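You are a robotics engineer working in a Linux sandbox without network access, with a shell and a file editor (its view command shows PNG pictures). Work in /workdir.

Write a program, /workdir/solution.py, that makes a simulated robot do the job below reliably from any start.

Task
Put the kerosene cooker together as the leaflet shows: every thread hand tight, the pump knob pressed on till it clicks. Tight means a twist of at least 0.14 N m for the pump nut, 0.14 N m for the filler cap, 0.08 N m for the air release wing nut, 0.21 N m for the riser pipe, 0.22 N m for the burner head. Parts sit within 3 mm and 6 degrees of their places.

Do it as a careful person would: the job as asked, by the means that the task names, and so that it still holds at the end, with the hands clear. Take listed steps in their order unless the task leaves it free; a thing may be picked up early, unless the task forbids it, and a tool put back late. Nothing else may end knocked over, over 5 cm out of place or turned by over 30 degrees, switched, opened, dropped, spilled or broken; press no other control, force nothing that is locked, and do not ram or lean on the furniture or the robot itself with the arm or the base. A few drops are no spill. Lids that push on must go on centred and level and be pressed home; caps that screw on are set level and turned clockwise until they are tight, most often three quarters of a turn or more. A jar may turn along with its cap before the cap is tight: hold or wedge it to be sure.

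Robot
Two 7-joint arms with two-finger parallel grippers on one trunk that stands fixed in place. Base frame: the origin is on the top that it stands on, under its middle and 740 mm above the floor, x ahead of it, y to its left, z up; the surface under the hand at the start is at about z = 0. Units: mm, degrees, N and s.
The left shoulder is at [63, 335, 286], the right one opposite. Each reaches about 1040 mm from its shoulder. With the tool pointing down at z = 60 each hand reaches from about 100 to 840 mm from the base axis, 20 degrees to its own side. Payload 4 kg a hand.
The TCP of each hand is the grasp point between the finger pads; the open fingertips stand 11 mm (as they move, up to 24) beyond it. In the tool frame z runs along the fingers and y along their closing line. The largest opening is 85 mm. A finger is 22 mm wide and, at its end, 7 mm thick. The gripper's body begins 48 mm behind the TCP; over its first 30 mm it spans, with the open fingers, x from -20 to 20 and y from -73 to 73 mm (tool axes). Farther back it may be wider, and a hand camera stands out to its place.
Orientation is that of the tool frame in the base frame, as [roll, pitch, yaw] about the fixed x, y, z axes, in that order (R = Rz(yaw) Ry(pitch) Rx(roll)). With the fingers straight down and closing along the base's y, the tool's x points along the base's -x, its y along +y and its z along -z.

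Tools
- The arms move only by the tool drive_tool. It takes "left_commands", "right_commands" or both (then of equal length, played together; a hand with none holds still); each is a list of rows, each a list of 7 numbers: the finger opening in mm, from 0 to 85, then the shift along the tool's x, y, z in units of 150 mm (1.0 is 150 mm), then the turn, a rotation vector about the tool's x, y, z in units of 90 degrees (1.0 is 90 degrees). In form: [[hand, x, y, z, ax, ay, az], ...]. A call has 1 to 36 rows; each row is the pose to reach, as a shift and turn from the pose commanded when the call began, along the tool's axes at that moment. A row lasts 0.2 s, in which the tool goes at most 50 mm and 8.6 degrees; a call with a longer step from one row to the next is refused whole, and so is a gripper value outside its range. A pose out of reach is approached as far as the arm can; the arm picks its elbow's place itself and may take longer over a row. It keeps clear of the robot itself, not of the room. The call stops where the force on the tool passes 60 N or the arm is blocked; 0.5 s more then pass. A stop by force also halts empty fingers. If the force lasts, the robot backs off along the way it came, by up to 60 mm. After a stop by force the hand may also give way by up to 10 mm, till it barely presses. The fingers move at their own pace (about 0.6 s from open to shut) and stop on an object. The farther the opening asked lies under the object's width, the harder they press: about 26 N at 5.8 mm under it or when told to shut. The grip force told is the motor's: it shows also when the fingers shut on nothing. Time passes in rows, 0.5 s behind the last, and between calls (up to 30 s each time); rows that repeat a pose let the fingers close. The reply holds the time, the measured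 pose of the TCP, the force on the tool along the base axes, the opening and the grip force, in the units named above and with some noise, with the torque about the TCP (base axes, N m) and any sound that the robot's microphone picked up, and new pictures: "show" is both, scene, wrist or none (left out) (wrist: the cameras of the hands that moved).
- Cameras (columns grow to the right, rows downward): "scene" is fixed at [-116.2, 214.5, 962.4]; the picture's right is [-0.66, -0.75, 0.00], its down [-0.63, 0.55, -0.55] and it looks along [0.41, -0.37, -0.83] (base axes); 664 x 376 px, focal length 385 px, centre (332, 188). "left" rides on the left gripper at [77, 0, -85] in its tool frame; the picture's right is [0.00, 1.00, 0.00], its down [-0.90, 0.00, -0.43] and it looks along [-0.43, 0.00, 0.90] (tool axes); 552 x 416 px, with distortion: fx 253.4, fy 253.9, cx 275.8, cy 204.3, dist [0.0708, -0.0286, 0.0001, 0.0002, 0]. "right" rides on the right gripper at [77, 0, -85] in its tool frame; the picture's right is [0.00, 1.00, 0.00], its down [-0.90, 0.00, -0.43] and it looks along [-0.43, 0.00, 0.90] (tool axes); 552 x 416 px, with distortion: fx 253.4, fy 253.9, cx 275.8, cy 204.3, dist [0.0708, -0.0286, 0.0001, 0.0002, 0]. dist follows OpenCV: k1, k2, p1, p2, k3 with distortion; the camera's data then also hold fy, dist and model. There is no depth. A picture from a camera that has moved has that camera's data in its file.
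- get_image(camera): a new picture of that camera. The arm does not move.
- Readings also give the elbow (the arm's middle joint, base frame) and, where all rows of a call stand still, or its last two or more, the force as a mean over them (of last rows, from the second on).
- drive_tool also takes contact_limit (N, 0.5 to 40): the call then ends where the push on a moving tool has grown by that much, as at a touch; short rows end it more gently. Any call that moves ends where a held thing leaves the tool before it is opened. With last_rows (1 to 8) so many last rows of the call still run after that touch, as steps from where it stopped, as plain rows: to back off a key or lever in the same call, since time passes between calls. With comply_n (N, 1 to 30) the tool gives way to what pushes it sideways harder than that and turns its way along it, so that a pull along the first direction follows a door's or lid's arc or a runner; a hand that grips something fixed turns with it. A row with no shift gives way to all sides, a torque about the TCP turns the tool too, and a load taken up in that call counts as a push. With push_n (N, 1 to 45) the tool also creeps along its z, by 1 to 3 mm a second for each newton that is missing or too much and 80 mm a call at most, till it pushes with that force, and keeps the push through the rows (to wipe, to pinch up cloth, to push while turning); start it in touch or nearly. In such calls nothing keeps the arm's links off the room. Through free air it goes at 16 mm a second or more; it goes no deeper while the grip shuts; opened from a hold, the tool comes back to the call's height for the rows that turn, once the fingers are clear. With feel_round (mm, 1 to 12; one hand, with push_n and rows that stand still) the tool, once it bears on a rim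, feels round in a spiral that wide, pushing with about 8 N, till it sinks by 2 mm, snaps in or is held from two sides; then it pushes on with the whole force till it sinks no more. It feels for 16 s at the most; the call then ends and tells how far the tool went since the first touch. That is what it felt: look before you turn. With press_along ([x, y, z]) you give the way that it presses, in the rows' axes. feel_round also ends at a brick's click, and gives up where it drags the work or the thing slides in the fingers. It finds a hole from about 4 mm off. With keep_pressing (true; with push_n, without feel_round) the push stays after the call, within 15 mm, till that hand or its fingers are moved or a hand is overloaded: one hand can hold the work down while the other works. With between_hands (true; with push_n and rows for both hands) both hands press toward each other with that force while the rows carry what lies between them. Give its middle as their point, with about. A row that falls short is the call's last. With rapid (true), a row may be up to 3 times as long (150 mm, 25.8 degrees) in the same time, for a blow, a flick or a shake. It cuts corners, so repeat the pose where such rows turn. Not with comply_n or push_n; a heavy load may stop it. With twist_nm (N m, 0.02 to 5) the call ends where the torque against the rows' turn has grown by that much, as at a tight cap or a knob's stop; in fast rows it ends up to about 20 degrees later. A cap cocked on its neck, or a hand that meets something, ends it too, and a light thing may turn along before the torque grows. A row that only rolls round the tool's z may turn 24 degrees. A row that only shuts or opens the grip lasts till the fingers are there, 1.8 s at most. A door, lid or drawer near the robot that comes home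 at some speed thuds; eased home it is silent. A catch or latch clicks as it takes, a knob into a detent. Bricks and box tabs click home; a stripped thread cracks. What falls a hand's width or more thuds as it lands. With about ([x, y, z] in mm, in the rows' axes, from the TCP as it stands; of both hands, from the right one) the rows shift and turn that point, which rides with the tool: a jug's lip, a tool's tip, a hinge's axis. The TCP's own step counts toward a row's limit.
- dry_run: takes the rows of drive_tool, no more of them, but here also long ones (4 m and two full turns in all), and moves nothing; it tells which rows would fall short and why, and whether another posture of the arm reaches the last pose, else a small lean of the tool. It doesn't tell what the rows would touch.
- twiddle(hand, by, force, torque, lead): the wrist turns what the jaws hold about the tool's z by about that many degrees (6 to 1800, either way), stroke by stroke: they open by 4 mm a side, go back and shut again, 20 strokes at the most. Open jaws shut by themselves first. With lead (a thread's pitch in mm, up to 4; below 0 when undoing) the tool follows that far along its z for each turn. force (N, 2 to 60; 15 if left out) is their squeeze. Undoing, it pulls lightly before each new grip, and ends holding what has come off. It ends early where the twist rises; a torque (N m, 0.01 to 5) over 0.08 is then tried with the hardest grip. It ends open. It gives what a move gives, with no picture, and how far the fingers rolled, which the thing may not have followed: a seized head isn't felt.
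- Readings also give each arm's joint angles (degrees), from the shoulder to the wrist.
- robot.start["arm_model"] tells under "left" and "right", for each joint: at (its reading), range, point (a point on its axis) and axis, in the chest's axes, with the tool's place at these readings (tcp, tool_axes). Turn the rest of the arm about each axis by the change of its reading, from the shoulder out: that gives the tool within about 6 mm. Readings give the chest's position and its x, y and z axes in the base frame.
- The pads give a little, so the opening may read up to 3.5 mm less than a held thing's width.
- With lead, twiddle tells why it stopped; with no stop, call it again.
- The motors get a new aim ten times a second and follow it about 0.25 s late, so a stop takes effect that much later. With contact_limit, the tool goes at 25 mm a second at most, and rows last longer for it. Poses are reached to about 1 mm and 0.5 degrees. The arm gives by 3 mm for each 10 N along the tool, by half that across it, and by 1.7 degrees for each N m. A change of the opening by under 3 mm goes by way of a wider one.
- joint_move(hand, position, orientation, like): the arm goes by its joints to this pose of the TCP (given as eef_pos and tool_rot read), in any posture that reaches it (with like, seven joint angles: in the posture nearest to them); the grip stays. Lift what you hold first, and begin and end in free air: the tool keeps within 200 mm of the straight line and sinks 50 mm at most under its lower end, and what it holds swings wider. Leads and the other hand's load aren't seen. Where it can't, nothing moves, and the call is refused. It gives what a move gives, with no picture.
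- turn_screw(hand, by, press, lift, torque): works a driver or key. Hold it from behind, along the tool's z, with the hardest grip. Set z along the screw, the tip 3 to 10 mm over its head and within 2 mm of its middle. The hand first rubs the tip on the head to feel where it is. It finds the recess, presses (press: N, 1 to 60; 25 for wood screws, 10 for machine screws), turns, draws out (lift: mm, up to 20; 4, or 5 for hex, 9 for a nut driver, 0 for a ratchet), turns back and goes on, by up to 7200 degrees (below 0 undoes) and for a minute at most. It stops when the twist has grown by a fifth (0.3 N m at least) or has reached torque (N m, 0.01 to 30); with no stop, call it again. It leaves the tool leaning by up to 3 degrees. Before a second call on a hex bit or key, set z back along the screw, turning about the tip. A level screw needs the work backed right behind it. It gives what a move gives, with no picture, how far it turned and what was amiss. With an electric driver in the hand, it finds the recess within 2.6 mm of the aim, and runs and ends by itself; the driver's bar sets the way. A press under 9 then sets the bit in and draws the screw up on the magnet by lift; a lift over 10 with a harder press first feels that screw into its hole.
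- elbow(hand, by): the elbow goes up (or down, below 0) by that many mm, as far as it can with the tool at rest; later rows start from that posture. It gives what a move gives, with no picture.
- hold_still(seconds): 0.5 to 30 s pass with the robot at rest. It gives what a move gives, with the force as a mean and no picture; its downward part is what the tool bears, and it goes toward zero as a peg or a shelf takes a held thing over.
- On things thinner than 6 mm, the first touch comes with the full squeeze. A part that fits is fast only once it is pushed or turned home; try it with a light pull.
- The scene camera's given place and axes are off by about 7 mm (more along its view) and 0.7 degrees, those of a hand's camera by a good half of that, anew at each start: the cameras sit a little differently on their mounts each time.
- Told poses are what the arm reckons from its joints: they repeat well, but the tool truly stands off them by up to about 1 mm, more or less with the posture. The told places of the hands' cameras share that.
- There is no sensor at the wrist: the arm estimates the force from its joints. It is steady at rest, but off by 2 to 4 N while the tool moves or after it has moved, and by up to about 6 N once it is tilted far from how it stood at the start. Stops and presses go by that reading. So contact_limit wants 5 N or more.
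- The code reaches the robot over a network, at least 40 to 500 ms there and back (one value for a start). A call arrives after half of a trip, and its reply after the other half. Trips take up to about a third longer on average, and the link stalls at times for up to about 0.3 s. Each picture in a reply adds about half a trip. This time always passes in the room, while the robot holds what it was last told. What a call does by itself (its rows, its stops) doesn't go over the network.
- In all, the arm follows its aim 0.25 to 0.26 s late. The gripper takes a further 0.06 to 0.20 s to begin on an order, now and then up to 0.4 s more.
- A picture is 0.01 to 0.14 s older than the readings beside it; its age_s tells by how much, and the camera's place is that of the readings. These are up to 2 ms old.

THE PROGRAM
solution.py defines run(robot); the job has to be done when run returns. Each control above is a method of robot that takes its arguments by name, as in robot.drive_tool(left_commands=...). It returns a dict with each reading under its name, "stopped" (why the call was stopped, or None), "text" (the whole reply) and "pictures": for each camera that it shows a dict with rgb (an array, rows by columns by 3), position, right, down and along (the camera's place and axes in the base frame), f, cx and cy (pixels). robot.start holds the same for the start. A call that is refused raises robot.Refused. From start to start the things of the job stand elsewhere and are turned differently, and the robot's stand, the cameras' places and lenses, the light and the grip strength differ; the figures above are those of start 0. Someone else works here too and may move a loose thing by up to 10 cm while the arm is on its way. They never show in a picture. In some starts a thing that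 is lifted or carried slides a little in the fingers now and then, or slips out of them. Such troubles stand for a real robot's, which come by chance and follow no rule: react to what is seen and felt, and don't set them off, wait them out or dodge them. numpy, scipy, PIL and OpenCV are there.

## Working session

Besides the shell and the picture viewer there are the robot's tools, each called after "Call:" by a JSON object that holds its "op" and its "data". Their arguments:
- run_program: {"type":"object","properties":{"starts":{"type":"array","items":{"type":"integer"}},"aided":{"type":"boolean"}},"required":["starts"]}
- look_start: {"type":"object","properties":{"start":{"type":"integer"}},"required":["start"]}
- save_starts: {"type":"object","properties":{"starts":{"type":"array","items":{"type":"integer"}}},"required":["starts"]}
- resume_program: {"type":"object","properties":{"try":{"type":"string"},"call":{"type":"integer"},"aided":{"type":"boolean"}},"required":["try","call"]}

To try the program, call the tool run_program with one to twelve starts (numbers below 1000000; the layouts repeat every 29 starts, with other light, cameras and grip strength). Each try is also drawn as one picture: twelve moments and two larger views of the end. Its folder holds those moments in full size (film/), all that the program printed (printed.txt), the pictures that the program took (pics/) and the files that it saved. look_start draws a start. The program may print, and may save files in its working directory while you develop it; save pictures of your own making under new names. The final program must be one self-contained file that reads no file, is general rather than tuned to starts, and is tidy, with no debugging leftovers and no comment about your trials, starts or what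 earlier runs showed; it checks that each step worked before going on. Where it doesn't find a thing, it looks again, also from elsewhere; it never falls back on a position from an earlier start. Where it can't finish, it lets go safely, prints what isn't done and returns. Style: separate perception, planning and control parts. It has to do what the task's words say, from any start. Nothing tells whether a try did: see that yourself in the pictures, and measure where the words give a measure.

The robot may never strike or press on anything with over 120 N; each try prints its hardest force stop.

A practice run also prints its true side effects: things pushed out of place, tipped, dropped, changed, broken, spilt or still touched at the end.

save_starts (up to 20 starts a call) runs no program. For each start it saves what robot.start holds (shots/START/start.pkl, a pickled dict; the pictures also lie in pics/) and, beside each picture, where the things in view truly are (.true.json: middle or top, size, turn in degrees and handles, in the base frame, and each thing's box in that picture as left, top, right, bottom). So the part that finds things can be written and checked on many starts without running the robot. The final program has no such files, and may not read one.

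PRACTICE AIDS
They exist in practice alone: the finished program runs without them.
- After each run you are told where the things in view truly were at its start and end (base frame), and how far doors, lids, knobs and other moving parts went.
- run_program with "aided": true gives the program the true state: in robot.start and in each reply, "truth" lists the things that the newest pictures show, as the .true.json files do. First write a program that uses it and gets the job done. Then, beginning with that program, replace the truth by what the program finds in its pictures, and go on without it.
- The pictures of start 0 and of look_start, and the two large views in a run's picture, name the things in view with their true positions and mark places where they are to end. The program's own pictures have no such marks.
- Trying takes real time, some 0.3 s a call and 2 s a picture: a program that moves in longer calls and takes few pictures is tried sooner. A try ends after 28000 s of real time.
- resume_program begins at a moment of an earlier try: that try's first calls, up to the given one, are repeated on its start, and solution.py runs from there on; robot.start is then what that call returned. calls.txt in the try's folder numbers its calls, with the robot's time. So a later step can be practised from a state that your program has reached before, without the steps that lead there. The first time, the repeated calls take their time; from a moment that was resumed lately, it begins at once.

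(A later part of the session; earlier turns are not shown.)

```bash
cd /workdir/src; cat a_head.py b_shapes.py c_hand.py c_kinds.py
```

```text
"""Assemble the kerosene cooker of the leaflet with a two-armed robot."""
import copy
import itertools
import math
from dataclasses import dataclass, field
from functools import cached_property, lru_cache

import cv2
import numpy as np
from scipy import ndimage
from scipy.spatial import ConvexHull, cKDTree
from scipy.spatial.distance import cdist
from scipy.spatial.transform import Rotation

# =============================================================================
# Geometry (mm and degrees; a pose is a 4 x 4 matrix)
# =============================================================================

X, Y, Z = np.eye(3)


def unit(v):
    v = np.asarray(v, float)
    return v / np.maximum(np.linalg.norm(v, axis=-1, keepdims=True), 1e-9)


def pose_of(position=(0, 0, 0), axes=np.eye(3)):
    pose = np.eye(4)
    pose[:3, :3], pose[:3, 3] = axes, position
    return pose


def shift(x=0.0, y=0.0, z=0.0):
    return pose_of((x, y, z))


def turn(axis, degrees=1.0):
    return pose_of(axes=Rotation.from_rotvec(np.multiply(axis, math.radians(degrees))).as_matrix())


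def inverse(pose):
    return pose_of(-pose[:3, :3].T @ pose[:3, 3], pose[:3, :3].T)


def carry(pose, points):
    return np.asarray(points, float) @ pose[:3, :3].T + pose[:3, 3]


def spread(poses, points):
    """The points as each of the poses carries them."""
    return points @ poses[:, :3, :3].transpose(0, 2, 1) + poses[:, None, :3, 3]


def nudge(six):
    """The pose for a shift and a rotation vector."""
    return shift(*six[:3]) @ turn(six[3:])


def rotation_vector(pose):
    return Rotation.from_matrix(pose[:3, :3]).as_rotvec(degrees=True)


def unwrapped(vectors):
    """Rotation vectors, each lengthened by whole turns so that it continues the one before."""
    chain = [np.zeros(3)]
    for vector in vectors:
        chain.append(min((vector + 360 * k * unit(vector) for k in (0, -1, 1)), key=lambda v: np.linalg.norm(v - chain[-1])))
    return np.array(chain[1:])


def angle_between(a, b):
    return math.degrees(math.acos(np.clip(unit(a) @ unit(b), -1, 1)))


def tilt_of(pose):
    return angle_between(pose[:3, 2], Z)


def heading(v):
    return math.degrees(math.atan2(v[1], v[0]))


def bearing(degrees):
    return np.array([math.cos(math.radians(degrees)), math.sin(math.radians(degrees)), 0.0])


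def wrapped(degrees, period=360.0):
    return (degrees + period / 2) % period - period / 2


def flat_distance(a, b):
    return math.hypot(a[0] - b[0], a[1] - b[1])


def pose_gap(a, b, reach):
    """How far apart two poses are, counting a turn by how far it moves points at some distance from their origin."""
    return np.linalg.norm((a - b)[:3, 3]) + reach * math.radians(np.linalg.norm(rotation_vector(inverse(a) @ b)))


def lattice(*axes):
    return np.stack(np.meshgrid(*axes, indexing="ij"), -1).reshape(-1, len(axes))


def span(reach, step):
    return np.arange(-int(reach / step), int(reach / step) + 1) * float(step)


def shifted(pose, offsets):
    poses = np.tile(pose, (len(offsets), 1, 1))
    poses[:, :3, 3] += offsets
    return poses


def beads(corners, spacing=25):
    """Points strung along a chain of straight lines."""
    return np.concatenate([np.linspace(a, b, 2 + int(np.linalg.norm(np.subtract(b, a)) / spacing))
                           for a, b in itertools.pairwise(corners)])


class Lathe:
    """A solid of revolution about an upright axis; its outline (radius, height) runs anticlockwise."""

    def __init__(self, outline, at=(0, 0)):
        self.at = np.array([*at, 0.0])
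        self.a = np.array(outline, float)
        self.b = np.roll(self.a, -1, axis=0)
        self.normal = unit((self.b - self.a)[:, ::-1] * [1, -1])
        self.faces = np.flatnonzero(self.a[:, 0] + self.b[:, 0] > 0)

    def _points(self, radius, angle, height):
        return np.stack(np.broadcast_arrays(radius * np.cos(angle), radius * np.sin(angle), height), -1)

    def edges(self, eye, spacing):
        """Points, tangents and outward directions of the creases and outlines that may show from the eye."""
        eye = eye - self.at
        away, facing = max(math.hypot(eye[0], eye[1]), 1e-6), math.atan2(eye[1], eye[0])
        found = []
        for k in self.faces:
            (r, z), n, before = self.a[k], self.normal[k], self.normal[k - 1]
            if r > 0:
                count = max(8, int(2 * math.pi * r / spacing))
                angle = np.arange(count) * 2 * math.pi / count
                sight = np.c_[away * np.cos(angle - facing) - r, np.full(count, eye[2] - z)]
                front, front_before = sight @ n > 0, sight @ before > 0
                angle = angle[front | front_before if n @ before < 0.87 else front != front_before]
                out = unit(n + before)
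                found.append((self._points(r, angle, z), self._points(1, angle + math.pi / 2, 0),
                              self._points(out[0], angle, out[1])))
            if n[0] > 0.05:
                cosine = (n[0] * r - n[1] * (eye[2] - z)) / (n[0] * away)
                if abs(cosine) < 1:
                    run = self.b[k] - self.a[k]
                    count = max(1, round(math.hypot(*run) / spacing))
                    along = np.tile(self.a[k] + np.outer((np.arange(count) + 0.5) / count, run), (2, 1))
                    angle = facing + np.repeat([-1, 1], count) * math.acos(cosine)
                    found.append((self._points(along[:, 0], angle, along[:, 1]),
                                  self._points(run[0], angle, run[1]), self._points(n[0], angle, n[1])))
        points, tangents, outward = map(np.concatenate, zip(*found))
        return points + self.at, unit(tangents), outward

    def skin(self, spacing):
        """Points spread evenly over the surface, with their normals."""
        found = []
        for k in self.faces:
            run = self.b[k] - self.a[k]
            rings = max(1, round(math.hypot(*run) / spacing))
            for r, z in self.a[k] + np.outer((np.arange(rings) + 0.5) / rings, run):
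                count = max(3, int(2 * math.pi * r / spacing))
                angle = np.arange(count) * 2 * math.pi / count
                found.append((self._points(r, angle, z), self._points(self.normal[k, 0], angle, self.normal[k, 1])))
        points, normals = map(np.concatenate, zip(*found))
        return points + self.at, normals

    def hides(self, points, eye):
        """Which of the points lie behind this solid."""
        p, d = points - self.at, eye - points
        qa, qb, qc = [v[:, None] for v in ((d[:, :2] ** 2).sum(1), (p[:, :2] * d[:, :2]).sum(1), (p[:, :2] ** 2).sum(1))]
        (r0, z0), (r1, z1) = self.a[self.faces].T, self.b[self.faces].T
        pz, dz, flat = p[:, 2:], d[:, 2:], z0 == z1
        with np.errstate(all="ignore"):
            t = (z0[flat] - pz) / dz
            radius = np.sqrt(qa * t * t + 2 * qb * t + qc)
            hit = ((t > 0) & (t < 1) & ((radius - r0[flat]) * (radius - r1[flat]) <= 0)).any(1)
            r0, z0, r1, z1 = r0[~flat], z0[~flat], r1[~flat], z1[~flat]
            slope = (r1 - r0) / (z1 - z0)
            u, v = r0 + slope * (pz - z0), slope * dz
            a, b, c = qa - v * v, qb - u * v, qc - u * u
            root = np.sqrt(b * b - a * c)
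            for t in ((-b - root) / a, (-b + root) / a):
                z = pz + t * dz
                hit |= ((t > 0) & (t < 1) & ((z - z0) * (z - z1) <= 0)).any(1)
        return hit


class Plate:
    """A convex outline (x, z), anticlockwise, drawn out along y from `near` to `far` and then placed."""

    def __init__(self, outline, near, far, place=np.eye(4)):
        outline = np.array(outline, float)
        n = len(outline)
        self.corners = carry(place, [(x, y, z) for y in (near, far) for x, z in outline])
        side = unit((np.roll(outline, -1, axis=0) - outline)[:, ::-1] * [1, -1])
        self.normals = np.array([(x, 0, z) for x, z in side] + [-Y, Y]) @ place[:3, :3].T
        self.offsets = (self.normals @ self.corners.T).max(1)
        self.lines = [line for k in range(n) for line in (
            (k, (k + 1) % n, k, n), (n + k, n + (k + 1) % n, k, n + 1), (k, n + k, k, (k - 1) % n))]

    def edges(self, eye, spacing):
        front = self.normals @ eye > self.offsets
        found = []
        for i, j, f, g in self.lines:
            if front[f] != front[g] or front[f] and self.normals[f] @ self.normals[g] < 0.6:
                run = self.corners[j] - self.corners[i]
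                count = max(1, round(np.linalg.norm(run) / spacing))
                found.append((self.corners[i] + np.outer((np.arange(count) + 0.5) / count, run),
                              np.tile(unit(run), (count, 1)), np.tile(unit(self.normals[f] + self.normals[g]), (count, 1))))
        return tuple(map(np.concatenate, zip(*found))) if found else (np.zeros((0, 3)),) * 3

    def skin(self, spacing):
        found = []
        for normal, offset in zip(self.normals, self.offsets):
            corners = self.corners[self.corners @ normal > offset - 1e-6]
            u = unit(corners[1] - corners[0])
            basis = np.array([u, np.cross(normal, u)])
            low, high = (corners @ basis.T).min(0), (corners @ basis.T).max(0)
            counts = np.maximum(1, np.round((high - low) / spacing)).astype(int)
            cells = (np.array(list(np.ndindex(*counts))) + 0.5) / counts
            points = (low + cells * (high - low)) @ basis + offset * normal
            points = points[(points @ self.normals.T < self.offsets + 1e-6).all(1)]
            found.append((points, np.tile(normal, (len(points), 1))))
        return tuple(map(np.concatenate, zip(*found)))

    def distance(self, points):
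        """How far outside the plate each point lies at the least; below zero inside."""
        return (points @ self.normals.T - self.offsets).max(1)

    def hides(self, points, eye):
        rate = (eye - points) @ self.normals.T
        t = (self.offsets - points @ self.normals.T) / np.where(np.abs(rate) < 1e-9, 1e-9, rate)
        enter = np.where(rate <= -1e-9, t, 0).max(1)
        return np.maximum(enter, 0) < np.minimum(np.where(rate > -1e-9, t, 1).min(1), 1)


def rectangle(x0, x1, z0, z1):
    return [(x0, z0), (x1, z0), (x1, z1), (x0, z1)]


def post(outline, at=(0, 0)):
    """A solid of revolution that is closed on its axis."""
    return Lathe([(0, outline[0][1]), *outline, (0, outline[-1][1])], at)


def skin_of(solids, spacing):
    return tuple(map(np.concatenate, zip(*(solid.skin(spacing) for solid in solids))))


def hidden(points, eye, bodies):
    """Which points lie behind any of the bodies, each given as (solids, pose)."""
    behind = np.zeros(len(points), bool)
    for solids, pose in bodies:
        back = inverse(pose)
        local, local_eye = carry(back, points), carry(back, eye)
        for solid in solids:
            behind[~behind] = solid.hides(local[~behind], local_eye)
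    return behind


def fingertip(width):
    """How far the fingertips stand beyond the tool's centre at an opening."""
    return 24.2 - 57.15 + math.sqrt(57.15 ** 2 - (width / 2 - 5) ** 2)


def both_sides(outline, depth):
    return [Plate(outline, -depth, depth, turn(Z, side)) for side in (90, -90)]


def pads(width):
    tip = fingertip(width)
    return both_sides(rectangle(width / 2 + 0.15, width / 2 + 6.8, tip - 37.1, tip), 10.85)


def fingers(width):
    """The fingers, their links and the palm, in the tool's frame."""
    y, tip, wide = width / 2, fingertip(width), 62 + width / 8
    return (both_sides([(y, tip - 38), (y + 14, tip - 38), (y + 12, tip - 14), (y + 7, tip), (y, tip)], 11)
            + both_sides([(5, -78), (wide, -78), (wide, -62), (y + 31, tip - 46), (y + 13, tip - 35), (y + 1, tip - 38)], 20)
            + [Plate(rectangle(-20, 20, -78, -48), -38, 38)])


WRIST = [Plate([47 * bearing(45 * k + 22.5)[:2] for k in range(8)], 78, 340, turn(X, -90)),
         Plate(rectangle(-54, 100, -130, -76), -19, 19), Plate(rectangle(30, 76, -172, -128), -48, 48)]


@lru_cache(maxsize=None)
def hand_solids(width):
    return fingers(width) + WRIST


@lru_cache(maxsize=None)
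def hand_points(width):
    """Points all over the hand, with its camera and wrist."""
    return np.concatenate([skin_of(hand_solids(width), 24)[0], *(plate.corners for plate in hand_solids(width))])


def hand_down(position, camera_side):
    """The tool's pose with the fingers down and the camera on the side of that bearing."""
    return shift(*position) @ turn(Z, camera_side) @ turn(X, 180)


@dataclass(frozen=True)
class Hold:
    """A stretch of a part that the pads can close on, along the z of `frame` and across its y."""
    low: float
    high: float
    width: float
    floor: float                # the fingers stay above this height of the upright part
    frame: tuple = (0.0, 0.0)   # its bearing and distance from the part's axis
    is_round: bool = True
    least: float = 0.2          # the share of it that the pads have to cover


@dataclass(frozen=True)
class Thread:
    travel: float       # from resting on the thread to seated
    pitch: float
    tight: float        # N m


@dataclass(eq=False)
class Kind:
    """A kind of thing. Its frame has the origin under its middle and z up when it stands as in the cooker."""
    name: str
    solids: list
    colour: tuple               # logarithms of green / red and green / blue against grey, and of brightness against the table
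    holds: tuple = ()
    rests: tuple = (0,)         # the tilts at which it can lie still
    period: float = 0.0         # the turn about z after which it looks the same; 0 if it is round
    filling: tuple = ()         # solids that take up room but whose edges can't be foretold
    polished: bool = False      # it shows its own colour only where it doesn't mirror the table

    @cached_property
    def skin(self):
        size = np.ptp(skin_of(self.solids, 10)[0], axis=0).prod() ** (1 / 3)
        return skin_of(self.solids, np.clip(size / 14, 2.0, 5.0))

    @cached_property
    def points(self):
        rims = [solid.edges(np.array([1.0, 2.0, height]), 3.0)[0] for solid in self.solids for height in (-900, 900)]
        return np.concatenate([self.skin[0], *rims, *(solid.skin(3.0)[0] for solid in self.filling)])

    @cached_property
    def hull(self):
        return self.points[ConvexHull(self.points).vertices]

    @cached_property
    def height(self):
        return self.points[:, 2].max()

    @cached_property
    def middle(self):
        return self.height / 2 * Z

    @cached_property
    def radius(self):
        return np.linalg.norm(self.hull - self.middle, axis=1).max()


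@dataclass(eq=False)
class Thing:
    kind: Kind
    pose: np.ndarray
    quality: float = 1.0        # how well the pictures bear it out, from 0 to 1
    edges: int = 0              # how many points of its edges they showed

    @property
    def evidence(self):
        return self.quality * self.edges ** 0.3 * (1 if tilt_of(self.pose) < 1 else 0.92)

    @property
    def points(self):
        return carry(self.pose, self.kind.points)

    @property
    def middle(self):
        return carry(self.pose, self.kind.middle)

    @property
    def body(self):
        return self.kind.solids, self.pose


BRASS, WOOD, IRON = (-0.27, 0.75, -0.2), (-0.25, 0.28, -0.27), (-0.02, 0.02, -0.6)
PUMP_AT, FILLER_AT, AIR_AT = (54, 0), (-54, 0), (0, -56)
SOCKETS = [tuple(97 * bearing(45 + 90 * k)[:2]) for k in range(4)]

TANK = Kind("tank", [
    post([(70, 10), (80, 14), (84, 20), (85, 28), (85, 50), (83.5, 57), (79, 63), (70, 68), (50, 73), (25, 76), (1, 77)]),
    post([(14.4, 50), (14.4, 103), (10.5, 103), (10.5, 113), (7.6, 113), (7.6, 52)], PUMP_AT),
    post([(15.6, 50), (15.6, 85), (11.6, 85), (11.6, 95), (8.8, 95), (8.8, 52)], FILLER_AT),
    post([(13, 50), (13, 85.4), (4, 85.4), (4, 93.7)]),
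    post([(7.5, 50), (7.5, 85.1), (3, 85.1), (3, 92.4)], AIR_AT),
    *(post([(9.5, 0), (9.5, 75), (7.6, 75), (6, 73), (6, 20)], at) for at in SOCKETS)], BRASS, period=360)
BOARD = Kind("parts board", [Plate(rectangle(-150, 150, 0, 8), -135, 135)], WOOD, period=180)
STAND = Kind("washer's stand", [Plate(rectangle(-15, 15, 0, 8), -6, 6)], WOOD, period=180)
RACK = Kind("rod holder", [Plate(rectangle(-130, 130, 0, 40), -28, 28)], WOOD, period=180)
RACK_HOLES = [(52.0 * k, 0.0, 6.0) for k in range(-2, 3)]

WASHER = Kind("fibre washer", [Lathe(rectangle(5.5, 12.1, 0, 3))], (-0.56, 0.31, -0.28), (Hold(0, 3, 24.2, -2),))
PLUNGER = Kind("pump plunger", [post([(6.8, 0), (7.4, 9.3), (3, 9.3), (3, 78), (1.8, 80)])], (-0.03, 0.05, -0.2),
               (Hold(60, 78, 6, 58, least=0.12),), (93,))
WING_NUT = Kind("air release wing nut", [post([(6.5, 0), (6.5, 13)]), Plate(rectangle(-12.6, 12.6, 13, 28), -2, 2)], BRASS,
                (Hold(14, 28, 4, 14, is_round=False), Hold(14, 28, 25.2, 1.5, (90, 0), False, 0.12)), (0, 100), 180)
FILLER_CAP = Kind("filler cap", [Lathe([(0, 10), (12, 10), (12, 0), (17.3, 0), (17.3, 14), (14.1, 17), (0, 17)])],
                  (-1.0, 0.1, -0.7), (Hold(0, 14, 34.6, 4),), (0, 90, 180))
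PUMP_NUT = Kind("pump nut", [Lathe([(3.1, 10), (11, 10), (11, 0), (15.9, 0), (15.9, 15), (3.1, 15)])], BRASS,
                (Hold(0, 15, 31.8, 3),), (0, 90, 180))
KNOB = Kind("pump knob", [post([(4, 8), (4, 0), (7.6, 0), (7.6, 8.7), (13, 12.3), (13, 20.3), (9.1, 25)])], (-0.02, 0.02, -0.76),
            (Hold(12.3, 20.3, 26, 9),), (0, 68, 90, 180))
RISER = Kind("riser pipe", [post([(13.6, 0), (13.6, 14), (6.7, 14), (6.7, 46.8), (10.4, 46.8), (10.4, 50), (4.4, 50), (4.4, 63)])],
             BRASS, (Hold(0, 14, 27.2, 3),), (0, 94))
DISH = Kind("priming dish", [Lathe([(5.6, 0), (25, 0), (26, 12.7), (24.5, 12.7), (23.6, 2.7), (5.6, 2.7)])], (-0.54, 0.39, -0.4),
            (Hold(0, 13, 52, 2),), (0, 180))
HEAD = Kind("burner head", [post([(11.6, 0), (11.6, 16), (7, 19)]),
                            post([(24.8, 35.6), (24.8, 46.2), (22.3, 46.2), (22.3, 39), (9.1, 39), (9.1, 52.2)])],
            (-0.2, 0.32, -0.4), (Hold(36, 46, 50, 32),), (0, 71, 162), filling=(post([(10, 18), (17, 25), (17, 36)]),))
INNER_CAP = Kind("inner burner cap", [Lathe([(0, 18), (9.7, 18), (9.7, 0), (13.5, 0), (13.5, 18.4), (8, 20.3), (0, 21)])],
                 (0.04, 0.0, -0.13), (Hold(0, 18.4, 27, 9),), (0, 90, 180), polished=True)
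OUTER_CAP = Kind("outer burner cap", [Lathe([(0, 25), (18, 25), (18, 0), (21, 0), (20.2, 25.6), (12, 28.3), (0, 29)])], IRON,
                 (Hold(0, 26, 42, 12),), (0, 90, 180))
LEG = Kind("cooker leg", [post([(6, 0), (6, 185), (3.5, 185), (3.5, 193), (1, 199)])], (0.22, -0.25, -0.7),
           (Hold(155, 182, 12, 155, least=0.3),), (90,))
PAN_SUPPORT = Kind("pan support", [
    Lathe(rectangle(88, 105, 0, 3)), *(Lathe(rectangle(4, 11, 0, 4), at) for at in SOCKETS),
    *(Plate([(88, 3), (105, 3), (105, 22), (44, 22), (44, 12)], -2, 2, turn(Z, 90 * k)) for k in range(4))], IRON,
    tuple(Hold(9, 22, 4, 8, (0, x), False) for x in (-56, 56)), period=90)
RODS = (LEG, PLUNGER)
SMALL_PARTS = (WASHER, WING_NUT, FILLER_CAP, PUMP_NUT, KNOB, RISER, DISH, HEAD, INNER_CAP, OUTER_CAP)


@dataclass(frozen=True)
class Step:
    """A step of the leaflet; heights are those of the part's foot over the table."""
    kind: Kind
    at: tuple
    entry: float        # clear above what it goes onto
    seat: float         # home
    thread: Thread = None

    @property
    def place(self):
        return shift(*self.at, self.seat)

    @property
    def needs_force(self):
        return self.thread is not None or self.kind is KNOB

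    @property
    def give(self):
        """How far above its seat the part may come to rest when it is merely lowered."""
        return self.thread.travel + 2 if self.thread else {KNOB: 8.5, LEG: 20}.get(self.kind, 4)


STEPS = (Step(WASHER, (0, 0), 94, 86), Step(PLUNGER, PUMP_AT, 113, 78),
         Step(WING_NUT, AIR_AT, 93, 86, Thread(6.0, 1.0, 0.08)), Step(FILLER_CAP, FILLER_AT, 95, 86, Thread(4.5, 1.5, 0.14)),
         Step(PUMP_NUT, PUMP_AT, 158, 104, Thread(4.5, 1.5, 0.14)), Step(KNOB, PUMP_AT, 158, 149),
         Step(RISER, (0, 0), 94, 89, Thread(4.5, 1.5, 0.21)), Step(DISH, (0, 0), 152, 139),
         Step(HEAD, (0, 0), 152, 141, Thread(5.0, 1.5, 0.22)), Step(INNER_CAP, (0, 0), 193, 181), Step(OUTER_CAP, (0, 0), 202, 181),
         *(Step(LEG, at, 75, 30) for at in SOCKETS), Step(PAN_SUPPORT, (0, 0), 229, 216))
```

```bash
cd /workdir/src; cat d_view.py e_calib.py
```

```text
TABLE_TINT = np.float32([0.23, 0.10])


class Lens:
    """Where a camera sits on what carries it, and how it sees the colour of the table."""

    def __init__(self, mount):
        self.mount, self.table = mount, None

    def learn_table(self, views):
        tints = np.concatenate([view.tint[view.open > 0] for view in views])
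        self.table = np.median(tints[tints[:, 0] > 0.7 * np.percentile(tints[:, 0], 92)], axis=0)


def camera_pose(picture):
    axes = np.array([picture["right"], picture["down"], picture["along"]]).T
    return pose_of(picture["position"], Rotation.from_matrix(axes).as_matrix())


class View:
    """A picture, with the pose of the tool that carried the camera and the opening of its fingers."""

    def __init__(self, picture, lens, tool=np.eye(4), width=None):
        self.lens, self.tool, self.width = lens, tool, width
        self.focal = np.array([picture["f"], picture.get("fy", picture["f"])])
        self.centre = np.array([picture["cx"], picture["cy"]]) - 0.5
        self.radial = np.array(picture.get("dist", (0, 0)))[:2]
        self.rgb = cv2.GaussianBlur(np.asarray(picture["rgb"], np.float32), (0, 0), 0.6)
        self.open = np.zeros(self.rgb.shape[:2], np.uint8)
        self.open[3:-3, 3:-3] = 255

    @property
    def pose(self):
        return self.tool @ self.lens.mount

    @property
    def eye(self):
        return self.pose[:3, 3]

    def project(self, points):
        local = carry(inverse(self.pose), points)
        xy = np.clip(local[..., :2] / np.maximum(local[..., 2:], 1e-3), -4, 4)
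        r2 = np.minimum((xy ** 2).sum(-1, keepdims=True), 2.2)
        return xy * (1 + self.radial[0] * r2 + self.radial[1] * r2 ** 2) * self.focal + self.centre

    def rays(self, pixels):
        bent = (np.asarray(pixels, float) - self.centre) / self.focal
        xy = bent
        for _ in range(5):
            r2 = (xy ** 2).sum(-1, keepdims=True)
            xy = bent / (1 + self.radial[0] * r2 + self.radial[1] * r2 ** 2)
        return unit(np.concatenate([xy, np.ones_like(xy[..., :1])], -1)) @ self.pose[:3, :3].T

    def on_plane(self, pixels, height):
        rays = self.rays(pixels)
        return self.eye + rays * (height - self.eye[2]) / np.minimum(rays[..., 2:], -1e-3)

    def shows(self, pixels):
        return sample(self.open, pixels) > 250

    def silhouette(self, clouds, margin):
        """A mask over the convex hulls of some sets of points."""
        mask = np.zeros_like(self.open)
        for cloud in clouds:
            hull = cv2.convexHull(np.round(self.project(cloud) * 8).astype(np.int32))
            cv2.fillConvexPoly(mask, hull, 255, shift=3)
        return cv2.dilate(mask, disc(margin)) > 0

    def mask_fingers(self):
        self.open[self.silhouette([carry(self.tool, plate.corners) for plate in fingers(self.width)], 2)] = 0
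        return self

    @property
    def tint(self):
        """The logarithms of green over red and of green over blue."""
        logs = np.log(cv2.GaussianBlur(self.rgb, (0, 0), 1.0) + 6)
        return logs[..., 1:2] - logs[..., ::2]

    @cached_property
    def bare(self):
        """A mask of the bare table: patches of its colour, with the glare that they shade into."""
        green, blue = np.moveaxis(self.tint - self.lens.table * [0, 1], 2, 0).astype(np.float32)
        green /= self.lens.table[0]
        bright = np.log(cv2.GaussianBlur(self.rgb[..., 1], (0, 0), 1.0) + 25)
        steep = [np.hypot(*np.gradient(cv2.GaussianBlur(image, (0, 0), 1.0))) for image in (green, bright)]
        smooth = self.open * ((green > 0.15) & (np.abs(blue) < 0.17) & (steep[0] < 0.045) & (steep[1] < 0.05))
        count, patches = cv2.connectedComponents(cv2.morphologyEx(smooth, cv2.MORPH_OPEN, disc(3)), connectivity=4)
        sure = ndimage.mean(green > 0.78, patches, np.arange(count)) > 0.3
        sure[0] = False
        return cv2.dilate(np.uint8(255) * sure[patches], disc(1))

    @cached_property
    def colour(self):
        """The tint against grey, and the logarithm of the brightness against that of the table nearby."""
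        bright, bare = np.log(self.rgb[..., 1] + 6), np.float32(self.bare[::8, ::8] > 0)
        level = (cv2.GaussianBlur(bare * bright[::8, ::8], (0, 0), 7) + 0.01 * np.median(bright)) / (cv2.GaussianBlur(bare, (0, 0), 7) + 0.01)
        return np.dstack([self.tint - self.lens.table + TABLE_TINT, bright - cv2.resize(level, bright.shape[::-1])]).astype(np.float32)

    @cached_property
    def grey(self):
        """How near each pixel is to the tint of bright steel, from 0 to 1."""
        off = np.linalg.norm(self.colour[..., :2] - np.float32(INNER_CAP.colour[:2]), axis=-1)
        return np.maximum(np.exp(-0.5 * (off / 0.1) ** 2), self.rgb.min(2) > 235)

    @cached_property
    def flow(self):
        """The strength of edges with twice their direction, as two channels."""
        gx, gy = (cv2.Sobel(self.rgb, cv2.CV_32F, *d, scale=0.25) for d in ((1, 0), (0, 1)))
        tensor = np.dstack([(gx * gx - gy * gy).sum(2), 2 * (gx * gy).sum(2)])
        tensor /= (self.rgb.mean(2, keepdims=True) + 40) ** 2
        tensor /= np.linalg.norm(tensor, axis=2, keepdims=True) + 0.12 ** 2
        return cv2.GaussianBlur(tensor * (self.open[..., None] > 0), (0, 0), 1.0)


def disc(radius):
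    return cv2.getStructuringElement(cv2.MORPH_ELLIPSE, (2 * radius + 1,) * 2)


def sample(image, pixels):
    """The image at an array of pixel positions, interpolated."""
    flat = np.asarray(pixels, np.float32).reshape(-1, 2)
    count = len(flat)
    grid = np.zeros((count // 512 + 1, 512, 2), np.float32)
    grid.reshape(-1, 2)[:count] = flat
    values = cv2.remap(image, grid, None, cv2.INTER_LINEAR).reshape(-1, *image.shape[2:])[:count]
    return values.reshape(np.shape(pixels)[:-1] + image.shape[2:])


def contour(view, solids, pose, others=(), spacing=2.5):
    """A body's visible edge points and outward directions (in its own frame), and their pixels and normals in the picture."""
    eye = carry(inverse(pose), view.eye)
    step = spacing * np.linalg.norm(eye) / view.focal[0]
    points, tangents, outward = map(np.concatenate, zip(*(solid.edges(eye, step) for solid in solids)))
    pixels = view.project(carry(pose, points))
    keep = view.shows(pixels)
    keep[keep] = ~hidden(carry(pose, points + 0.25 * outward)[keep], view.eye, [(solids, pose), *others])
    points, pixels = points[keep], pixels[keep]
    along = unit(view.project(carry(pose, points + 0.1 * tangents[keep])) - pixels)
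    return points, outward[keep], pixels, along[:, ::-1] * [1, -1]


def edge_match(view, solids, pose, trials, others, spacing):
    """How well a body's edges meet the picture's at each of some poses near the given one: (sums, count)."""
    points, _, _, normals = contour(view, solids, pose, others, spacing)
    wanted = np.c_[normals[:, 0] ** 2 - normals[:, 1] ** 2, 2 * normals.prod(1)]
    return (sample(view.flow, view.project(spread(trials, points))) * wanted).sum((1, 2)), len(points)


def sheen_match(view, kind, pose, trials):
    """By how much a polished part is greyer where it mirrors the room than around its outline, at each of some poses near the given one."""
    (points, normals), eye, body = [values[::5] for values in kind.skin], carry(inverse(pose), view.eye), [(kind.solids, np.eye(4))]
    sight = unit(eye - points)
    facing = (sight * normals).sum(1, keepdims=True)
    grey = (facing[:, 0] > 0.2) & ((2 * facing * normals - sight) @ pose[2, :3] > 0.15) & ~hidden(points + 0.3 * normals, eye, body)
    rim, outward = contour(view, kind.solids, pose, spacing=4)[:2]
    halo = rim + (2 + 2 * np.linalg.norm(eye) / view.focal[0]) * outward
    halo = halo[~hidden(halo + 40 * unit(halo - eye), eye, body)]
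    inside, outside = (sample(view.grey, view.project(spread(trials, cloud))).sum(1) / (len(cloud) + 1) for cloud in (points[grey], halo))
    return inside - outside


def nearest_edges(view, pixels, normals, sigma):
    """For each pixel: how far along its normal the likeliest edge lies, and how clear it is (0 to 1)."""
    steps = span(math.ceil(2.5 * sigma) + 1, 0.5)
    line = pixels[:, None] + steps[:, None] * normals[:, None]
    along = (normals[:, ::-1] * [1, -1])[:, None]
    profile = sum(sample(view.rgb, line + k * along) for k in (-1, 0, 1)) / 3
    slope = np.linalg.norm(profile[:, 2:] - profile[:, :-2], axis=-1) / (profile[:, 1:-1].mean(-1) + 40)
    before, here, after = slope[:, :-2], slope[:, 1:-1], slope[:, 2:]
    clarity = here ** 2 / (here ** 2 + 0.06 ** 2) * ((here >= before) & (here > after)) * view.shows(line[:, 2:-2])
    best = np.argmax(clarity * here ** 0.25 * np.exp(-0.5 * (steps[2:-2] / sigma) ** 2), axis=1)
    pick = np.arange(len(pixels)), best
    fine = (before[pick] - after[pick]) / np.minimum(before[pick] - 2 * here[pick] + after[pick], -1e-9) / 2
    return steps[2:-2][best] + 0.5 * np.clip(fine, -0.5, 0.5), clarity[pick]


@dataclass
class Fit:
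    values: np.ndarray
    support: float      # the share of the model's edges that the pictures confirm
    count: int


def fit_edges(scene, start, slack, sigmas=(3, 2, 1.2, 0.8, 0.8), spacing=2.5, swell=0.01):
    """Adjust some values until the edges of bodies meet those in the pictures.

    scene(values) lists (view, solids, their pose, bodies in front); slack tells how far each value
    is expected to be from its start, and swell how much thicker or thinner the bodies may look."""
    start, slack = np.append(start, 0.0), np.append(slack, swell)
    values = start.copy()
    miss = clarity = np.zeros(0)
    for sigma in sigmas:
        found = []
        for view, solids, pose, others in scene(values[:-1]):
            points, outward, pixels, normals = contour(view, solids, pose, others, spacing)
            offset, clear = nearest_edges(view, pixels, normals, sigma)
            found.append((points, outward, normals, (pixels * normals).sum(1) + offset, clear))

        def misses(trial):
            return np.concatenate([(view.project(carry(pose, points + trial[-1] * outward)) * normals).sum(1) - goal
                                   for (view, _, pose, _), (points, outward, normals, goal, _) in zip(scene(trial[:-1]), found)])

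        clarity, miss = np.concatenate([entry[-1] for entry in found]), misses(values)
        jacobian = np.array([(misses(values + 0.01 * e) - miss) / 0.01 for e in np.eye(len(values))]).T
        for _ in range(4):
            weight = clarity / (1 + (miss / (0.6 * sigma)) ** 2) ** 2
            info = jacobian.T @ (weight[:, None] * jacobian) + np.diag(slack ** -2.0)
            step = -np.linalg.solve(info, jacobian.T @ (weight * miss) + (values - start) / slack ** 2)
            values, miss = values + step, miss + jacobian @ step
    support = float(np.mean(clarity * np.exp(-0.5 * (miss / 0.8) ** 2))) if len(miss) else 0.0
    return Fit(values[:-1], support, len(miss))


def remounted(view, change, pose):
    """Where a body would have to be for the view to show it as a camera moved by `change` does."""
    return view.pose @ inverse(change) @ inverse(view.pose) @ pose


def calibrate_on_pads(views):
    """Correct the mount of a hand's camera from pictures of its own finger pads."""
    lens, offsets = views[0].lens, lattice(*[span(14, 1.5)] * 3)
    match = sum(edge_match(view, pads(view.width), view.tool, shifted(view.tool, -offsets @ view.tool[:3, :3].T), (), 6)[0]
                for view in views)
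    lens.mount = shift(*offsets[np.argmax(match)]) @ lens.mount
    fit = fit_edges(lambda v: [(view, pads(view.width), remounted(view, nudge(v), view.tool), ()) for view in views],
                    np.zeros(6), [2, 2, 2, 0.3, 0.3, 0.3], (3, 2, 1.5, 1, 0.8, 0.8))
    lens.mount = lens.mount @ nudge(fit.values)


def calibrate_on_tank(views, tank, scenery):
    """Correct the mount of a hand's camera from views all around the tank; tell the tank's pose."""
    def moved(values):
        return tank @ shift(*values[:2]) @ turn(Z, values[2])

    fit = fit_edges(lambda v: [(view, TANK.solids, remounted(view, nudge(v[3:]), moved(v)), blockers(view, TANK, tank, scenery)) for view in views],
                    np.zeros(9), [3, 3, 2, 1.5, 1.5, 1.5, 0.5, 0.5, 0.5], (5, 4, 3, 2, 1.5, 1, 0.8, 0.8))
    views[0].lens.mount = views[0].lens.mount @ nudge(fit.values[3:])
    return moved(fit.values)
```

```bash
cd /workdir/src; cat e_find.py
```

```text
SHEEN = 0.5
SURE, LIKELY, DOUBTFUL, MISSING = 0.52, 0.4, 0.25, 0.12     # grades of a thing's quality


def likeness(colours, colour):
    """How well colours fit one that glare may wash out or shade deepen, from 0 to 1."""
    tint = np.array(colour[:2])
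    depth = np.clip(colours[..., :2] @ tint / (tint @ tint), 0.55, 1.35)
    off = np.linalg.norm(colours[..., :2] - depth[..., None] * tint, axis=-1) / (0.08 + 0.11 * np.linalg.norm(tint))
    return np.exp(-0.5 * off ** 2 - 0.5 * ((colours[..., 2] - colour[2]) / 0.65) ** 2)


class Chart:
    """Pictures laid out on the table around a point, as seen from above."""

    def __init__(self, views, middle, radius, step=3.0):
        self.views, self.step = views, step
        count = len(span(radius, step))
        self.cells = (lattice(span(radius, step), span(radius, step), [0]) + [*middle[:2], 0]).reshape(count, count, 3)

    def layers(self, height):
        """For each view: the rows and columns that it covers, their colours, and which of them it shows well."""
        for view in self.views:
            steep = np.linalg.norm(self.cells[..., :2] - view.eye[:2], axis=-1) < 1.25 * (view.eye[2] - height)
            if steep.sum() > 100:
                window = ndimage.find_objects(steep.astype(int))[0]
                pixels = view.project(self.cells[window] + height * Z)
                yield window, sample(view.colour, pixels), steep[window] & view.shows(pixels)

    def blend(self, height, measure):
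        """The mean of a measure over the views, in which the lower values count more: what one view hides, another shows."""
        total, weight = np.zeros((2, *self.cells.shape[:2]), np.float32)
        for window, colours, shown in self.layers(height):
            total[window] += shown * np.sqrt(measure(colours, shown))
            weight[window] += shown
        return (total / (weight + 0.15)) ** 2

    def oddness(self, colours, shown):
        """How much each cell differs from its surroundings."""
        filled = np.where(shown[..., None], colours, colours[tuple(ndimage.distance_transform_edt(~shown, return_indices=True)[1])])
        around = cv2.medianBlur(np.uint8(np.clip(filled * 80 + 128, 0, 255)), 2 * int(42 / self.step) + 1)
        off = (((colours - (around - 127.5) / 80) / (0.16, 0.16, 0.4)) ** 2).sum(-1)
        return off / (off + 1)

    def peaks(self, score, apart, least):
        tops = np.argwhere((score == ndimage.maximum_filter(score, int(2 * apart / self.step))) & (score > least))
        return [(score[tuple(top)], self.cells[tuple(top)]) for top in tops]

    def outline_poses(self, kind, height, lying=np.eye(4), period=360, count=2):
        """The poses in which the outline of a large thing best covers its colour, and nothing else of that colour."""
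        alike = self.blend(height, lambda colours, _: likeness(colours, kind.colour))
        half, found = int((kind.radius + 25) / self.step), []
        for spin in np.arange(0, period, 5):
            pose = turn(Z, spin) @ lying @ shift(*-kind.middle)
            inside = np.zeros((2 * half + 1,) * 2, np.uint8)
            inside[tuple(np.round(carry(pose, kind.points)[:, :2] / self.step).astype(int).T + half)] = 1
            inside = cv2.morphologyEx(inside, cv2.MORPH_CLOSE, disc(2))
            rim = cv2.dilate(inside, disc(int(18 / self.step))) - inside
            score = cv2.filter2D(alike, -1, np.float32(inside / inside.sum() - 0.7 * rim / rim.sum()), borderType=cv2.BORDER_CONSTANT)
            found += [(value, shift(*cell) @ pose) for value, cell in self.peaks(score, 60, 0.5 * score.max() + 0.01)]
        poses = []
        for _, pose in sorted(found, key=lambda entry: -entry[0]):
            if all(flat_distance(carry(pose, kind.middle), carry(other, kind.middle)) > 60 for other in poses):
                poses.append(pose)
        return poses[:count]


def floor_under(points, scenery):
    """The height of the table, or of the board, under each point."""
    floor = np.zeros(len(points))
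    for thing in scenery:
        if thing.kind is BOARD:
            floor[BOARD.solids[0].distance(carry(inverse(thing.pose), points) * [1, 1, 0] + Z) < 0] = BOARD.height
    return floor


def settled(kind, pose, scenery):
    """The pose raised or lowered until the thing touches the table or the board."""
    points = carry(pose, kind.points)
    return shift(z=(floor_under(points, scenery) - points[:, 2]).max()) @ pose


def blockers(view, kind, pose, scenery):
    """The bodies that may stand between a camera and a thing."""
    sight = beads([carry(pose, kind.middle), view.eye], 15)
    return [thing.body for thing in scenery if thing.kind not in (BOARD, STAND)
            and np.linalg.norm(sight - thing.middle, axis=1).min() < thing.kind.radius + kind.radius]


def best_views(views, kind, pose, scenery, count):
    """The views that show most of a thing, favouring near ones and different directions."""
    points, worth = carry(pose, kind.hull[::max(1, len(kind.hull) // 24)]), {}
    for view in views:
        seen = view.shows(view.project(points)) & (carry(inverse(view.pose), points)[:, 2] > 30)
        if seen.mean() > 0.4:
            seen &= ~hidden(points, view.eye, blockers(view, kind, pose, scenery))
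            worth[view] = seen.mean() ** 2 / np.linalg.norm(view.eye - points.mean(0))
    chosen = []
    while worth and len(chosen) < count:
        chosen.append(max(worth, key=worth.get))
        worth = {view: value * min(1.0, 0.6 + angle_between(view.eye - points.mean(0), chosen[-1].eye - points.mean(0)) / 60)
                 for view, value in worth.items() if view is not chosen[-1] and value > 0.3 * worth[chosen[-1]]}
    return chosen


def slide_to_edges(views, kind, pose, reach, scenery):
    """The pose shifted along the table to where its edges fit best, and how well they do."""
    pixel = max(np.linalg.norm(view.eye - pose[:3, 3]) / view.focal[0] for view in views)
    step = max(1.5 * pixel, reach / 14)
    trials = shifted(pose, lattice(span(reach, step), span(reach, step), [0]))
    spacing = max(3.0, kind.radius / pixel / 8)
    sums, counts = zip(*(edge_match(view, kind.solids, pose, trials, blockers(view, kind, pose, scenery), spacing) for view in views))
    match = sum(sums) / (sum(counts) + 10)
    if kind.polished:
        match += SHEEN * np.mean([sheen_match(view, kind, pose, trials) for view in views], axis=0)
    return trials[np.argmax(match)], match.max()


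def colour_match(views, kind, pose, scenery):
    """The share of a thing's visible surface that has its colour."""
    every = max(1, len(kind.skin[0]) // 250)
    points, normals = carry(pose, kind.skin[0][::every]), kind.skin[1][::every] @ pose[:3, :3].T
    total = weight = 0.0
    for view in views:
        facing, pixels = (unit(view.eye - points) * normals).sum(1), view.project(points)
        rgb = sample(view.rgb, pixels)
        seen = (facing > 0.3) & view.shows(pixels) & (rgb.min(1) < 235)
        seen[seen] = ~hidden((points + 0.3 * normals)[seen], view.eye, [(kind.solids, pose), *blockers(view, kind, pose, scenery)])
        glaring = rgb[seen].max(1) > 245
        total += facing[seen] @ np.maximum(likeness(sample(view.colour, pixels[seen]), kind.colour), 0.35 * glaring)
        weight += facing[seen].sum()
    return (total + 1) / (weight + 4)


def refine(views, kind, pose, scenery, slack, sigmas=(2.5, 1.5, 1.0, 0.8), pivot=None):
    """Fit a thing's pose to the pictures; `slack` gives its freedom along and about the base's axes."""
    centre = shift(*carry(pose, kind.middle if pivot is None else pivot))
    front = {view: blockers(view, kind, pose, scenery) for view in views}

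    def moved(values):
        return centre @ nudge(values) @ inverse(centre) @ pose

    fit = fit_edges(lambda values: [(view, kind.solids, moved(values), front[view]) for view in views], np.zeros(6), slack, sigmas)
    return moved(fit.values), fit


def appraise(views, kind, pose, scenery, slack, **options):
    """The thing at its fitted pose; its quality joins what its edges and its colour say, and whether it could lie there."""
    pose, fit = refine(views, kind, pose, scenery, slack, **options)
    if kind.polished:
        colour = 0.3 + 1.3 * np.mean([sheen_match(view, kind, pose, pose[None])[0] for view in views])
    else:
        colour = min(1.0, 0.35 + 1.3 * colour_match(views, kind, pose, scenery))
    sunk = np.mean(floor_under(carry(pose, kind.hull), scenery) > carry(pose, kind.hull)[:, 2] + 5) if kind in SMALL_PARTS else 0
    return Thing(kind, pose, colour * fit.support * fit.count / (fit.count + 15) * (0.75 if sunk > 0.1 else 1), fit.count)


def board_edge(kind, spot, scenery):
    """The share of the ground around a part that is board, and the direction in which that lies."""
    reach = np.linalg.norm(kind.hull[kind.hull[:, 2] < 1, :2], axis=1).max() + 8
    ring = np.array([bearing(side) for side in range(0, 360, 6)])
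    raised = floor_under(spot + reach * ring, scenery) > 0
    return raised.mean(), unit(ring[raised].sum(0))


def level_poses(kind, spot, scenery):
    """The ways in which a part may stand at a spot, upright or upside down."""
    share, _ = board_edge(kind, spot, scenery)
    floors = [0.0] * bool(share < 1) + [BOARD.height] * bool(share > 0)
    if kind is WASHER and share > 0:
        floors.append(BOARD.height + STAND.height)
    spins = np.arange(0, kind.period, 20) if kind.period else [0]
    return [shift(*spot[:2], floor + kind.middle[2]) @ turn(Z, spin) @ turn(X, tilt) @ shift(*-kind.middle)
            for tilt in kind.rests if tilt in (0, 180) for spin in spins for floor in floors]


def odd_poses(kind, spot, scenery):
    """The ways in which a part may lie on its side at a spot, or lean on the board's edge."""
    ways = [turn(Z, spin) @ turn(X, tilt) for tilt in kind.rests if tilt not in (0, 180)
            for spin in np.linspace(0, 360, int(1.1 * kind.radius), endpoint=False)]
    share, uphill = board_edge(kind, spot, scenery)
    if 0 < share < 0.65:
        ways += [turn(np.cross(uphill, Z), tilt) for tilt in (11, 18, 26)]
    return [settled(kind, shift(*spot[:2]) @ axes @ shift(*-kind.middle), scenery) for axes in ways]


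def identify(views, kind, spot, scenery, level):
    """The best account of a small part near a spot, standing level or not; None if there is none."""
    views = best_views(views, kind, settled(kind, shift(*spot[:2]), scenery), scenery, 4)
    poses = (level_poses if level else odd_poses)(kind, spot * [1, 1, 0], scenery) if views else []
    reach = 14 + kind.radius * (0.45 if level else 0.1)
    trials = sorted((slide_to_edges(views, kind, pose, reach, scenery) for pose in poses), key=lambda trial: -trial[1])
    slack = [3, 3, 0.3, 0.01, 0.01, 12] if level else [3, 3, 1.5, 6, 6, 12]
    return likeliest(appraise(views, kind, pose, scenery, slack) for pose, match in trials[:3] if match > max(0.1, 0.75 * trials[0][1]))


def likeliest(things):
    return max(filter(None, things), key=lambda thing: thing.evidence, default=None)


def find_large(views, chart, kind, scenery):
    """The likeliest pose of a large thing that stands level on the table, or None."""
    height, spins = {TANK: (55, span(180, 6)), BOARD: (8, span(6, 2)), RACK: (38, span(6, 2)), PAN_SUPPORT: (4, span(45, 5))}[kind]
    things = []
    for pose in chart.outline_poses(kind, height, period=90 if kind is TANK else kind.period):
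        pose = shift(z=-pose[2, 3]) @ pose
        seen = best_views(views, kind, pose, scenery, 5)
        if seen:
            pose = max((slide_to_edges(seen[:3], kind, pose @ turn(Z, spin), 18, scenery) for spin in spins), key=lambda trial: trial[1])[0]
            things.append(appraise(seen, kind, pose, scenery, [4, 4, 0.01, 0.01, 0.01, 3], sigmas=(3, 2, 1.5, 1, 0.8)))
    return max(things, key=lambda thing: thing.quality, default=None)


def standing_rod(views, kind, foot, scenery):
    """The account of a rod that stands in a hole, or None."""
    pose = shift(*foot)
    views = best_views(views, kind, pose, scenery, 4)
    if not views:
        return None
    leans = np.array([pose @ turn([*lean, 0]) for lean in lattice(span(5, 0.5), span(5, 0.5))])
    match = sum(edge_match(view, kind.solids, pose, leans, blockers(view, kind, pose, scenery), 4)[0] for view in views)
    best = np.argmax(match * (1 - 0.03 * np.array([tilt_of(lean) for lean in leans])))
    return appraise(views, kind, leans[best], scenery, [1.5, 1.5, 0.3, 1, 1, 0.01], pivot=(0, 0, 0))


def find_rods(views, rack, scenery):
    """What stands in each hole of the rod holder; where the pictures don't show that, a leg may."""
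    rods = []
    for foot in carry(rack.pose, RACK_HOLES):
        rod = likeliest(standing_rod(views, kind, foot, scenery) for kind in RODS)
        if rod and rod.quality > DOUBTFUL:
            rods.append(rod)
        elif not rod or rod.quality > MISSING or rod.edges < 60:
            rods.append(Thing(LEG, shift(*foot), 0.0))
    return rods


def find_lying_rod(views, chart, kind, scenery):
    """The likeliest pose of a rod that lies on the table, or None."""
    trials = []
    for pose in chart.outline_poses(kind, 6, turn(X, kind.rests[0]), 360, 4):
        middle = shift(*carry(pose, kind.middle))
        seen = best_views(views, kind, settled(kind, pose, scenery), scenery, 4)
        turned = [settled(kind, middle @ turn(Z, end + spin) @ inverse(middle) @ pose, scenery) for end in (0, 180) for spin in span(6, 1.5)]
        if seen:
            trials.append((seen, max((slide_to_edges(seen, kind, pose, 15, scenery) for pose in turned), key=lambda trial: trial[1])[0]))
    return likeliest(appraise(seen, kind, pose, scenery, [3, 3, 1.5, 2, 2, 3]) for seen, pose in trials)


def find_small(views, chart, kinds, scenery, is_open):
    """Match small parts to the places where something of their colour stands out from the table or the board."""
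    def blurred(height, measure, size):
        return cv2.GaussianBlur(chart.blend(height, measure), (0, 0), size / chart.step)

    odd, untried = {height: blurred(height, chart.oddness, 7) for height in (10, 24)}, {}
    for kind in kinds:
        alike = {height: blurred(height, lambda colours, _: likeness(colours, kind.colour), 5) for height in odd}
        peaks = chart.peaks(np.maximum(*(odd[height] * alike[height] for height in odd)), 20, 0.03)
        spots = [cell for _, cell in sorted(peaks, key=lambda peak: -peak[0]) if is_open(cell)]
        untried[kind] = {True: spots, False: spots}
    found, offers = [], []
    for level, count, least in ((True, 7, SURE), (False, 5, SURE), (True, 20, LIKELY), (False, 8, DOUBTFUL)):
        for kind in kinds:
            if all(thing.kind is not kind for thing in found):
                free = [spot for spot in untried[kind][level]
                        if all(flat_distance(spot, thing.middle) > 0.6 * thing.kind.radius + 8 for thing in found)]
                offers += [identify(views, kind, spot, scenery, level) for spot in free[:count]]
                untried[kind][level] = free[count:]
        for offer in sorted(filter(None, offers), key=lambda thing: -thing.quality):
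            if offer.quality > least and not any(offer.kind is thing.kind or overlap(offer, thing) for thing in found):
                found.append(offer)
    return found


def overlap(a, b):
    """Whether two small things are too near each other for both to be real."""
    return flat_distance(a.middle, b.middle) < 0.5 * (a.kind.radius + b.kind.radius)


def stand_under(thing, scenery):
    """The little stand that a washer lies on, if it does."""
    boards = [board for board in scenery if board.kind is BOARD and thing.kind is WASHER and thing.pose[2, 3] > BOARD.height + 4]
    return [Thing(STAND, pose_of((*thing.middle[:2], BOARD.height), board.pose[:3, :3])) for board in boards]


def find_again(views, thing, scenery):
    """The account that near views give of a part at the place where it is thought to be, or None."""
    kind, pose = thing.kind, thing.pose
    if kind in RODS and tilt_of(pose) < 30:
        return standing_rod(views, kind, pose[:3, 3], scenery)
    level = kind is PAN_SUPPORT or min(tilt_of(pose), 180 - tilt_of(pose)) < 1
    slack = [3, 3, 0.3, 0.01, 0.01, 5] if level else [3, 3, 1.5, 4, 4, 5]
    same, rival = appraise(views, kind, slide_to_edges(views, kind, pose, 10, scenery)[0], scenery, slack), None
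    if kind in SMALL_PARTS:
        rival = identify(views, kind, thing.middle, scenery, True)
        if not level or likeliest([same, rival]).quality < SURE + 0.1 or 0 < board_edge(kind, thing.middle, scenery)[0] < 1:
            rival = likeliest([rival, identify(views, kind, thing.middle, scenery, False)])
    return rival if rival and rival.evidence > same.evidence * (1.12 if thing.quality > SURE else 1) else same


def find_in_hand(view, kind, held, scenery):
    """The account of a part between the pads, in the tool's frame: as it was, slid downward, or turned."""
    def appraised(trials, slack):
        pose = trials[np.argmax(edge_match(view, kind.solids, view.tool @ held, view.tool @ trials, (), 3)[0])]
        fit = fit_edges(lambda v: [(view, kind.solids, view.tool @ nudge(v) @ pose, front)], np.zeros(6), slack, (2, 1.2, 0.8, 0.8), swell=0.3)
        return Thing(kind, nudge(fit.values) @ pose, fit.support, fit.count)

    front, down = blockers(view, kind, view.tool @ held, scenery), unit(-view.tool[2, :3] * [1, 0, 1])
    lean, pitch = 0.15 if kind.radius > 38 else 0.01, min(2.5, 100 / kind.radius)
    pivots = lattice(span(6, 1), np.arange(-8, 17), span(8 * pitch, pitch))
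    steady = appraised(held[None], [0.3, 0.3, 0.3, lean, lean, 0.01])
    slid = appraised(shifted(held, np.outer(np.arange(-3, 16, 0.5), down)), [0.2, 0.3, 0.8, lean, lean, 0.01])
    turned = appraised(np.array([shift(x, 0, z) @ turn(Y, angle) @ held for x, z, angle in pivots]), [1, 0.3, 1, lean, 1, 0.01])
    chance = 1 / math.sqrt(steady.edges + 1)
    handicaps = {steady: 0.02 if kind is LEG else 0, slid: 0 if kind is LEG else 0.5 * chance, turned: 0.2 if kind in RODS else 1.2 * chance}
    return max(handicaps, key=lambda thing: thing.quality - handicaps[thing])


def find_cooker(view, tank, parts, others):
    """The account of the tank, near its last pose; `parts` are on it, each as (kind, pose on the tank)."""
    def moved(start, values):
        return start @ shift(*values[:3]) @ turn(Z, values[3])

    def appraised(start):
        def scene(values):
            bodies = [(kind.solids, moved(start, values) @ place) for kind, place in [(TANK, np.eye(4)), *parts]]
            return [(view, *body, others + bodies[:k] + bodies[k + 1:]) for k, body in enumerate(bodies)]

        fit = fit_edges(scene, np.zeros(4), [2, 2, 0.2, 1.5], spacing=3.5)
        return Thing(TANK, moved(start, fit.values), fit.support, fit.count)

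    tank = shift(z=-tank[2, 3]) @ tank
    found = appraised(tank)
    for reach, turns in ((14, span(12, 2)), (110, span(45, 5))):
        if found.quality < LIKELY:
            spots = lattice(span(reach - 14, 28), span(reach - 14, 28), [0])
            trials = [slide_to_edges([view], TANK, shift(*spot) @ tank @ turn(Z, spin), 14, []) for spot in spots for spin in turns]
            found = max(found, appraised(max(trials, key=lambda trial: trial[1])[0]), key=lambda thing: thing.quality)
    return found


def find_on_cooker(view, kind, seat, scenery):
    """The account of a part that should be on its seat, where it may stand too high or be turned."""
    front, lifts = blockers(view, kind, seat, scenery), lattice([0], [0], np.arange(17.0))
    turned = [seat @ turn(Z, spin) for spin in (span(90, 10) if kind.period == 180 else [0])]
    matches = [edge_match(view, kind.solids, pose, shifted(pose, lifts), front, 3) for pose in turned]
    matches = np.array([sums / (count + 10) for sums, count in matches])
    spin, lift = np.unravel_index(np.argmax(matches), matches.shape)
    home, high = (appraise([view], kind, pose, scenery, [0.7, 0.7, 1, 1, 1, 4], pivot=(0, 0, 0))
                  for pose in (turned[np.argmax(matches[:, :2].max(1))], shift(z=lift) @ turned[spin]))
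    return high if high.quality > 1.15 * home.quality + 0.03 else home
```

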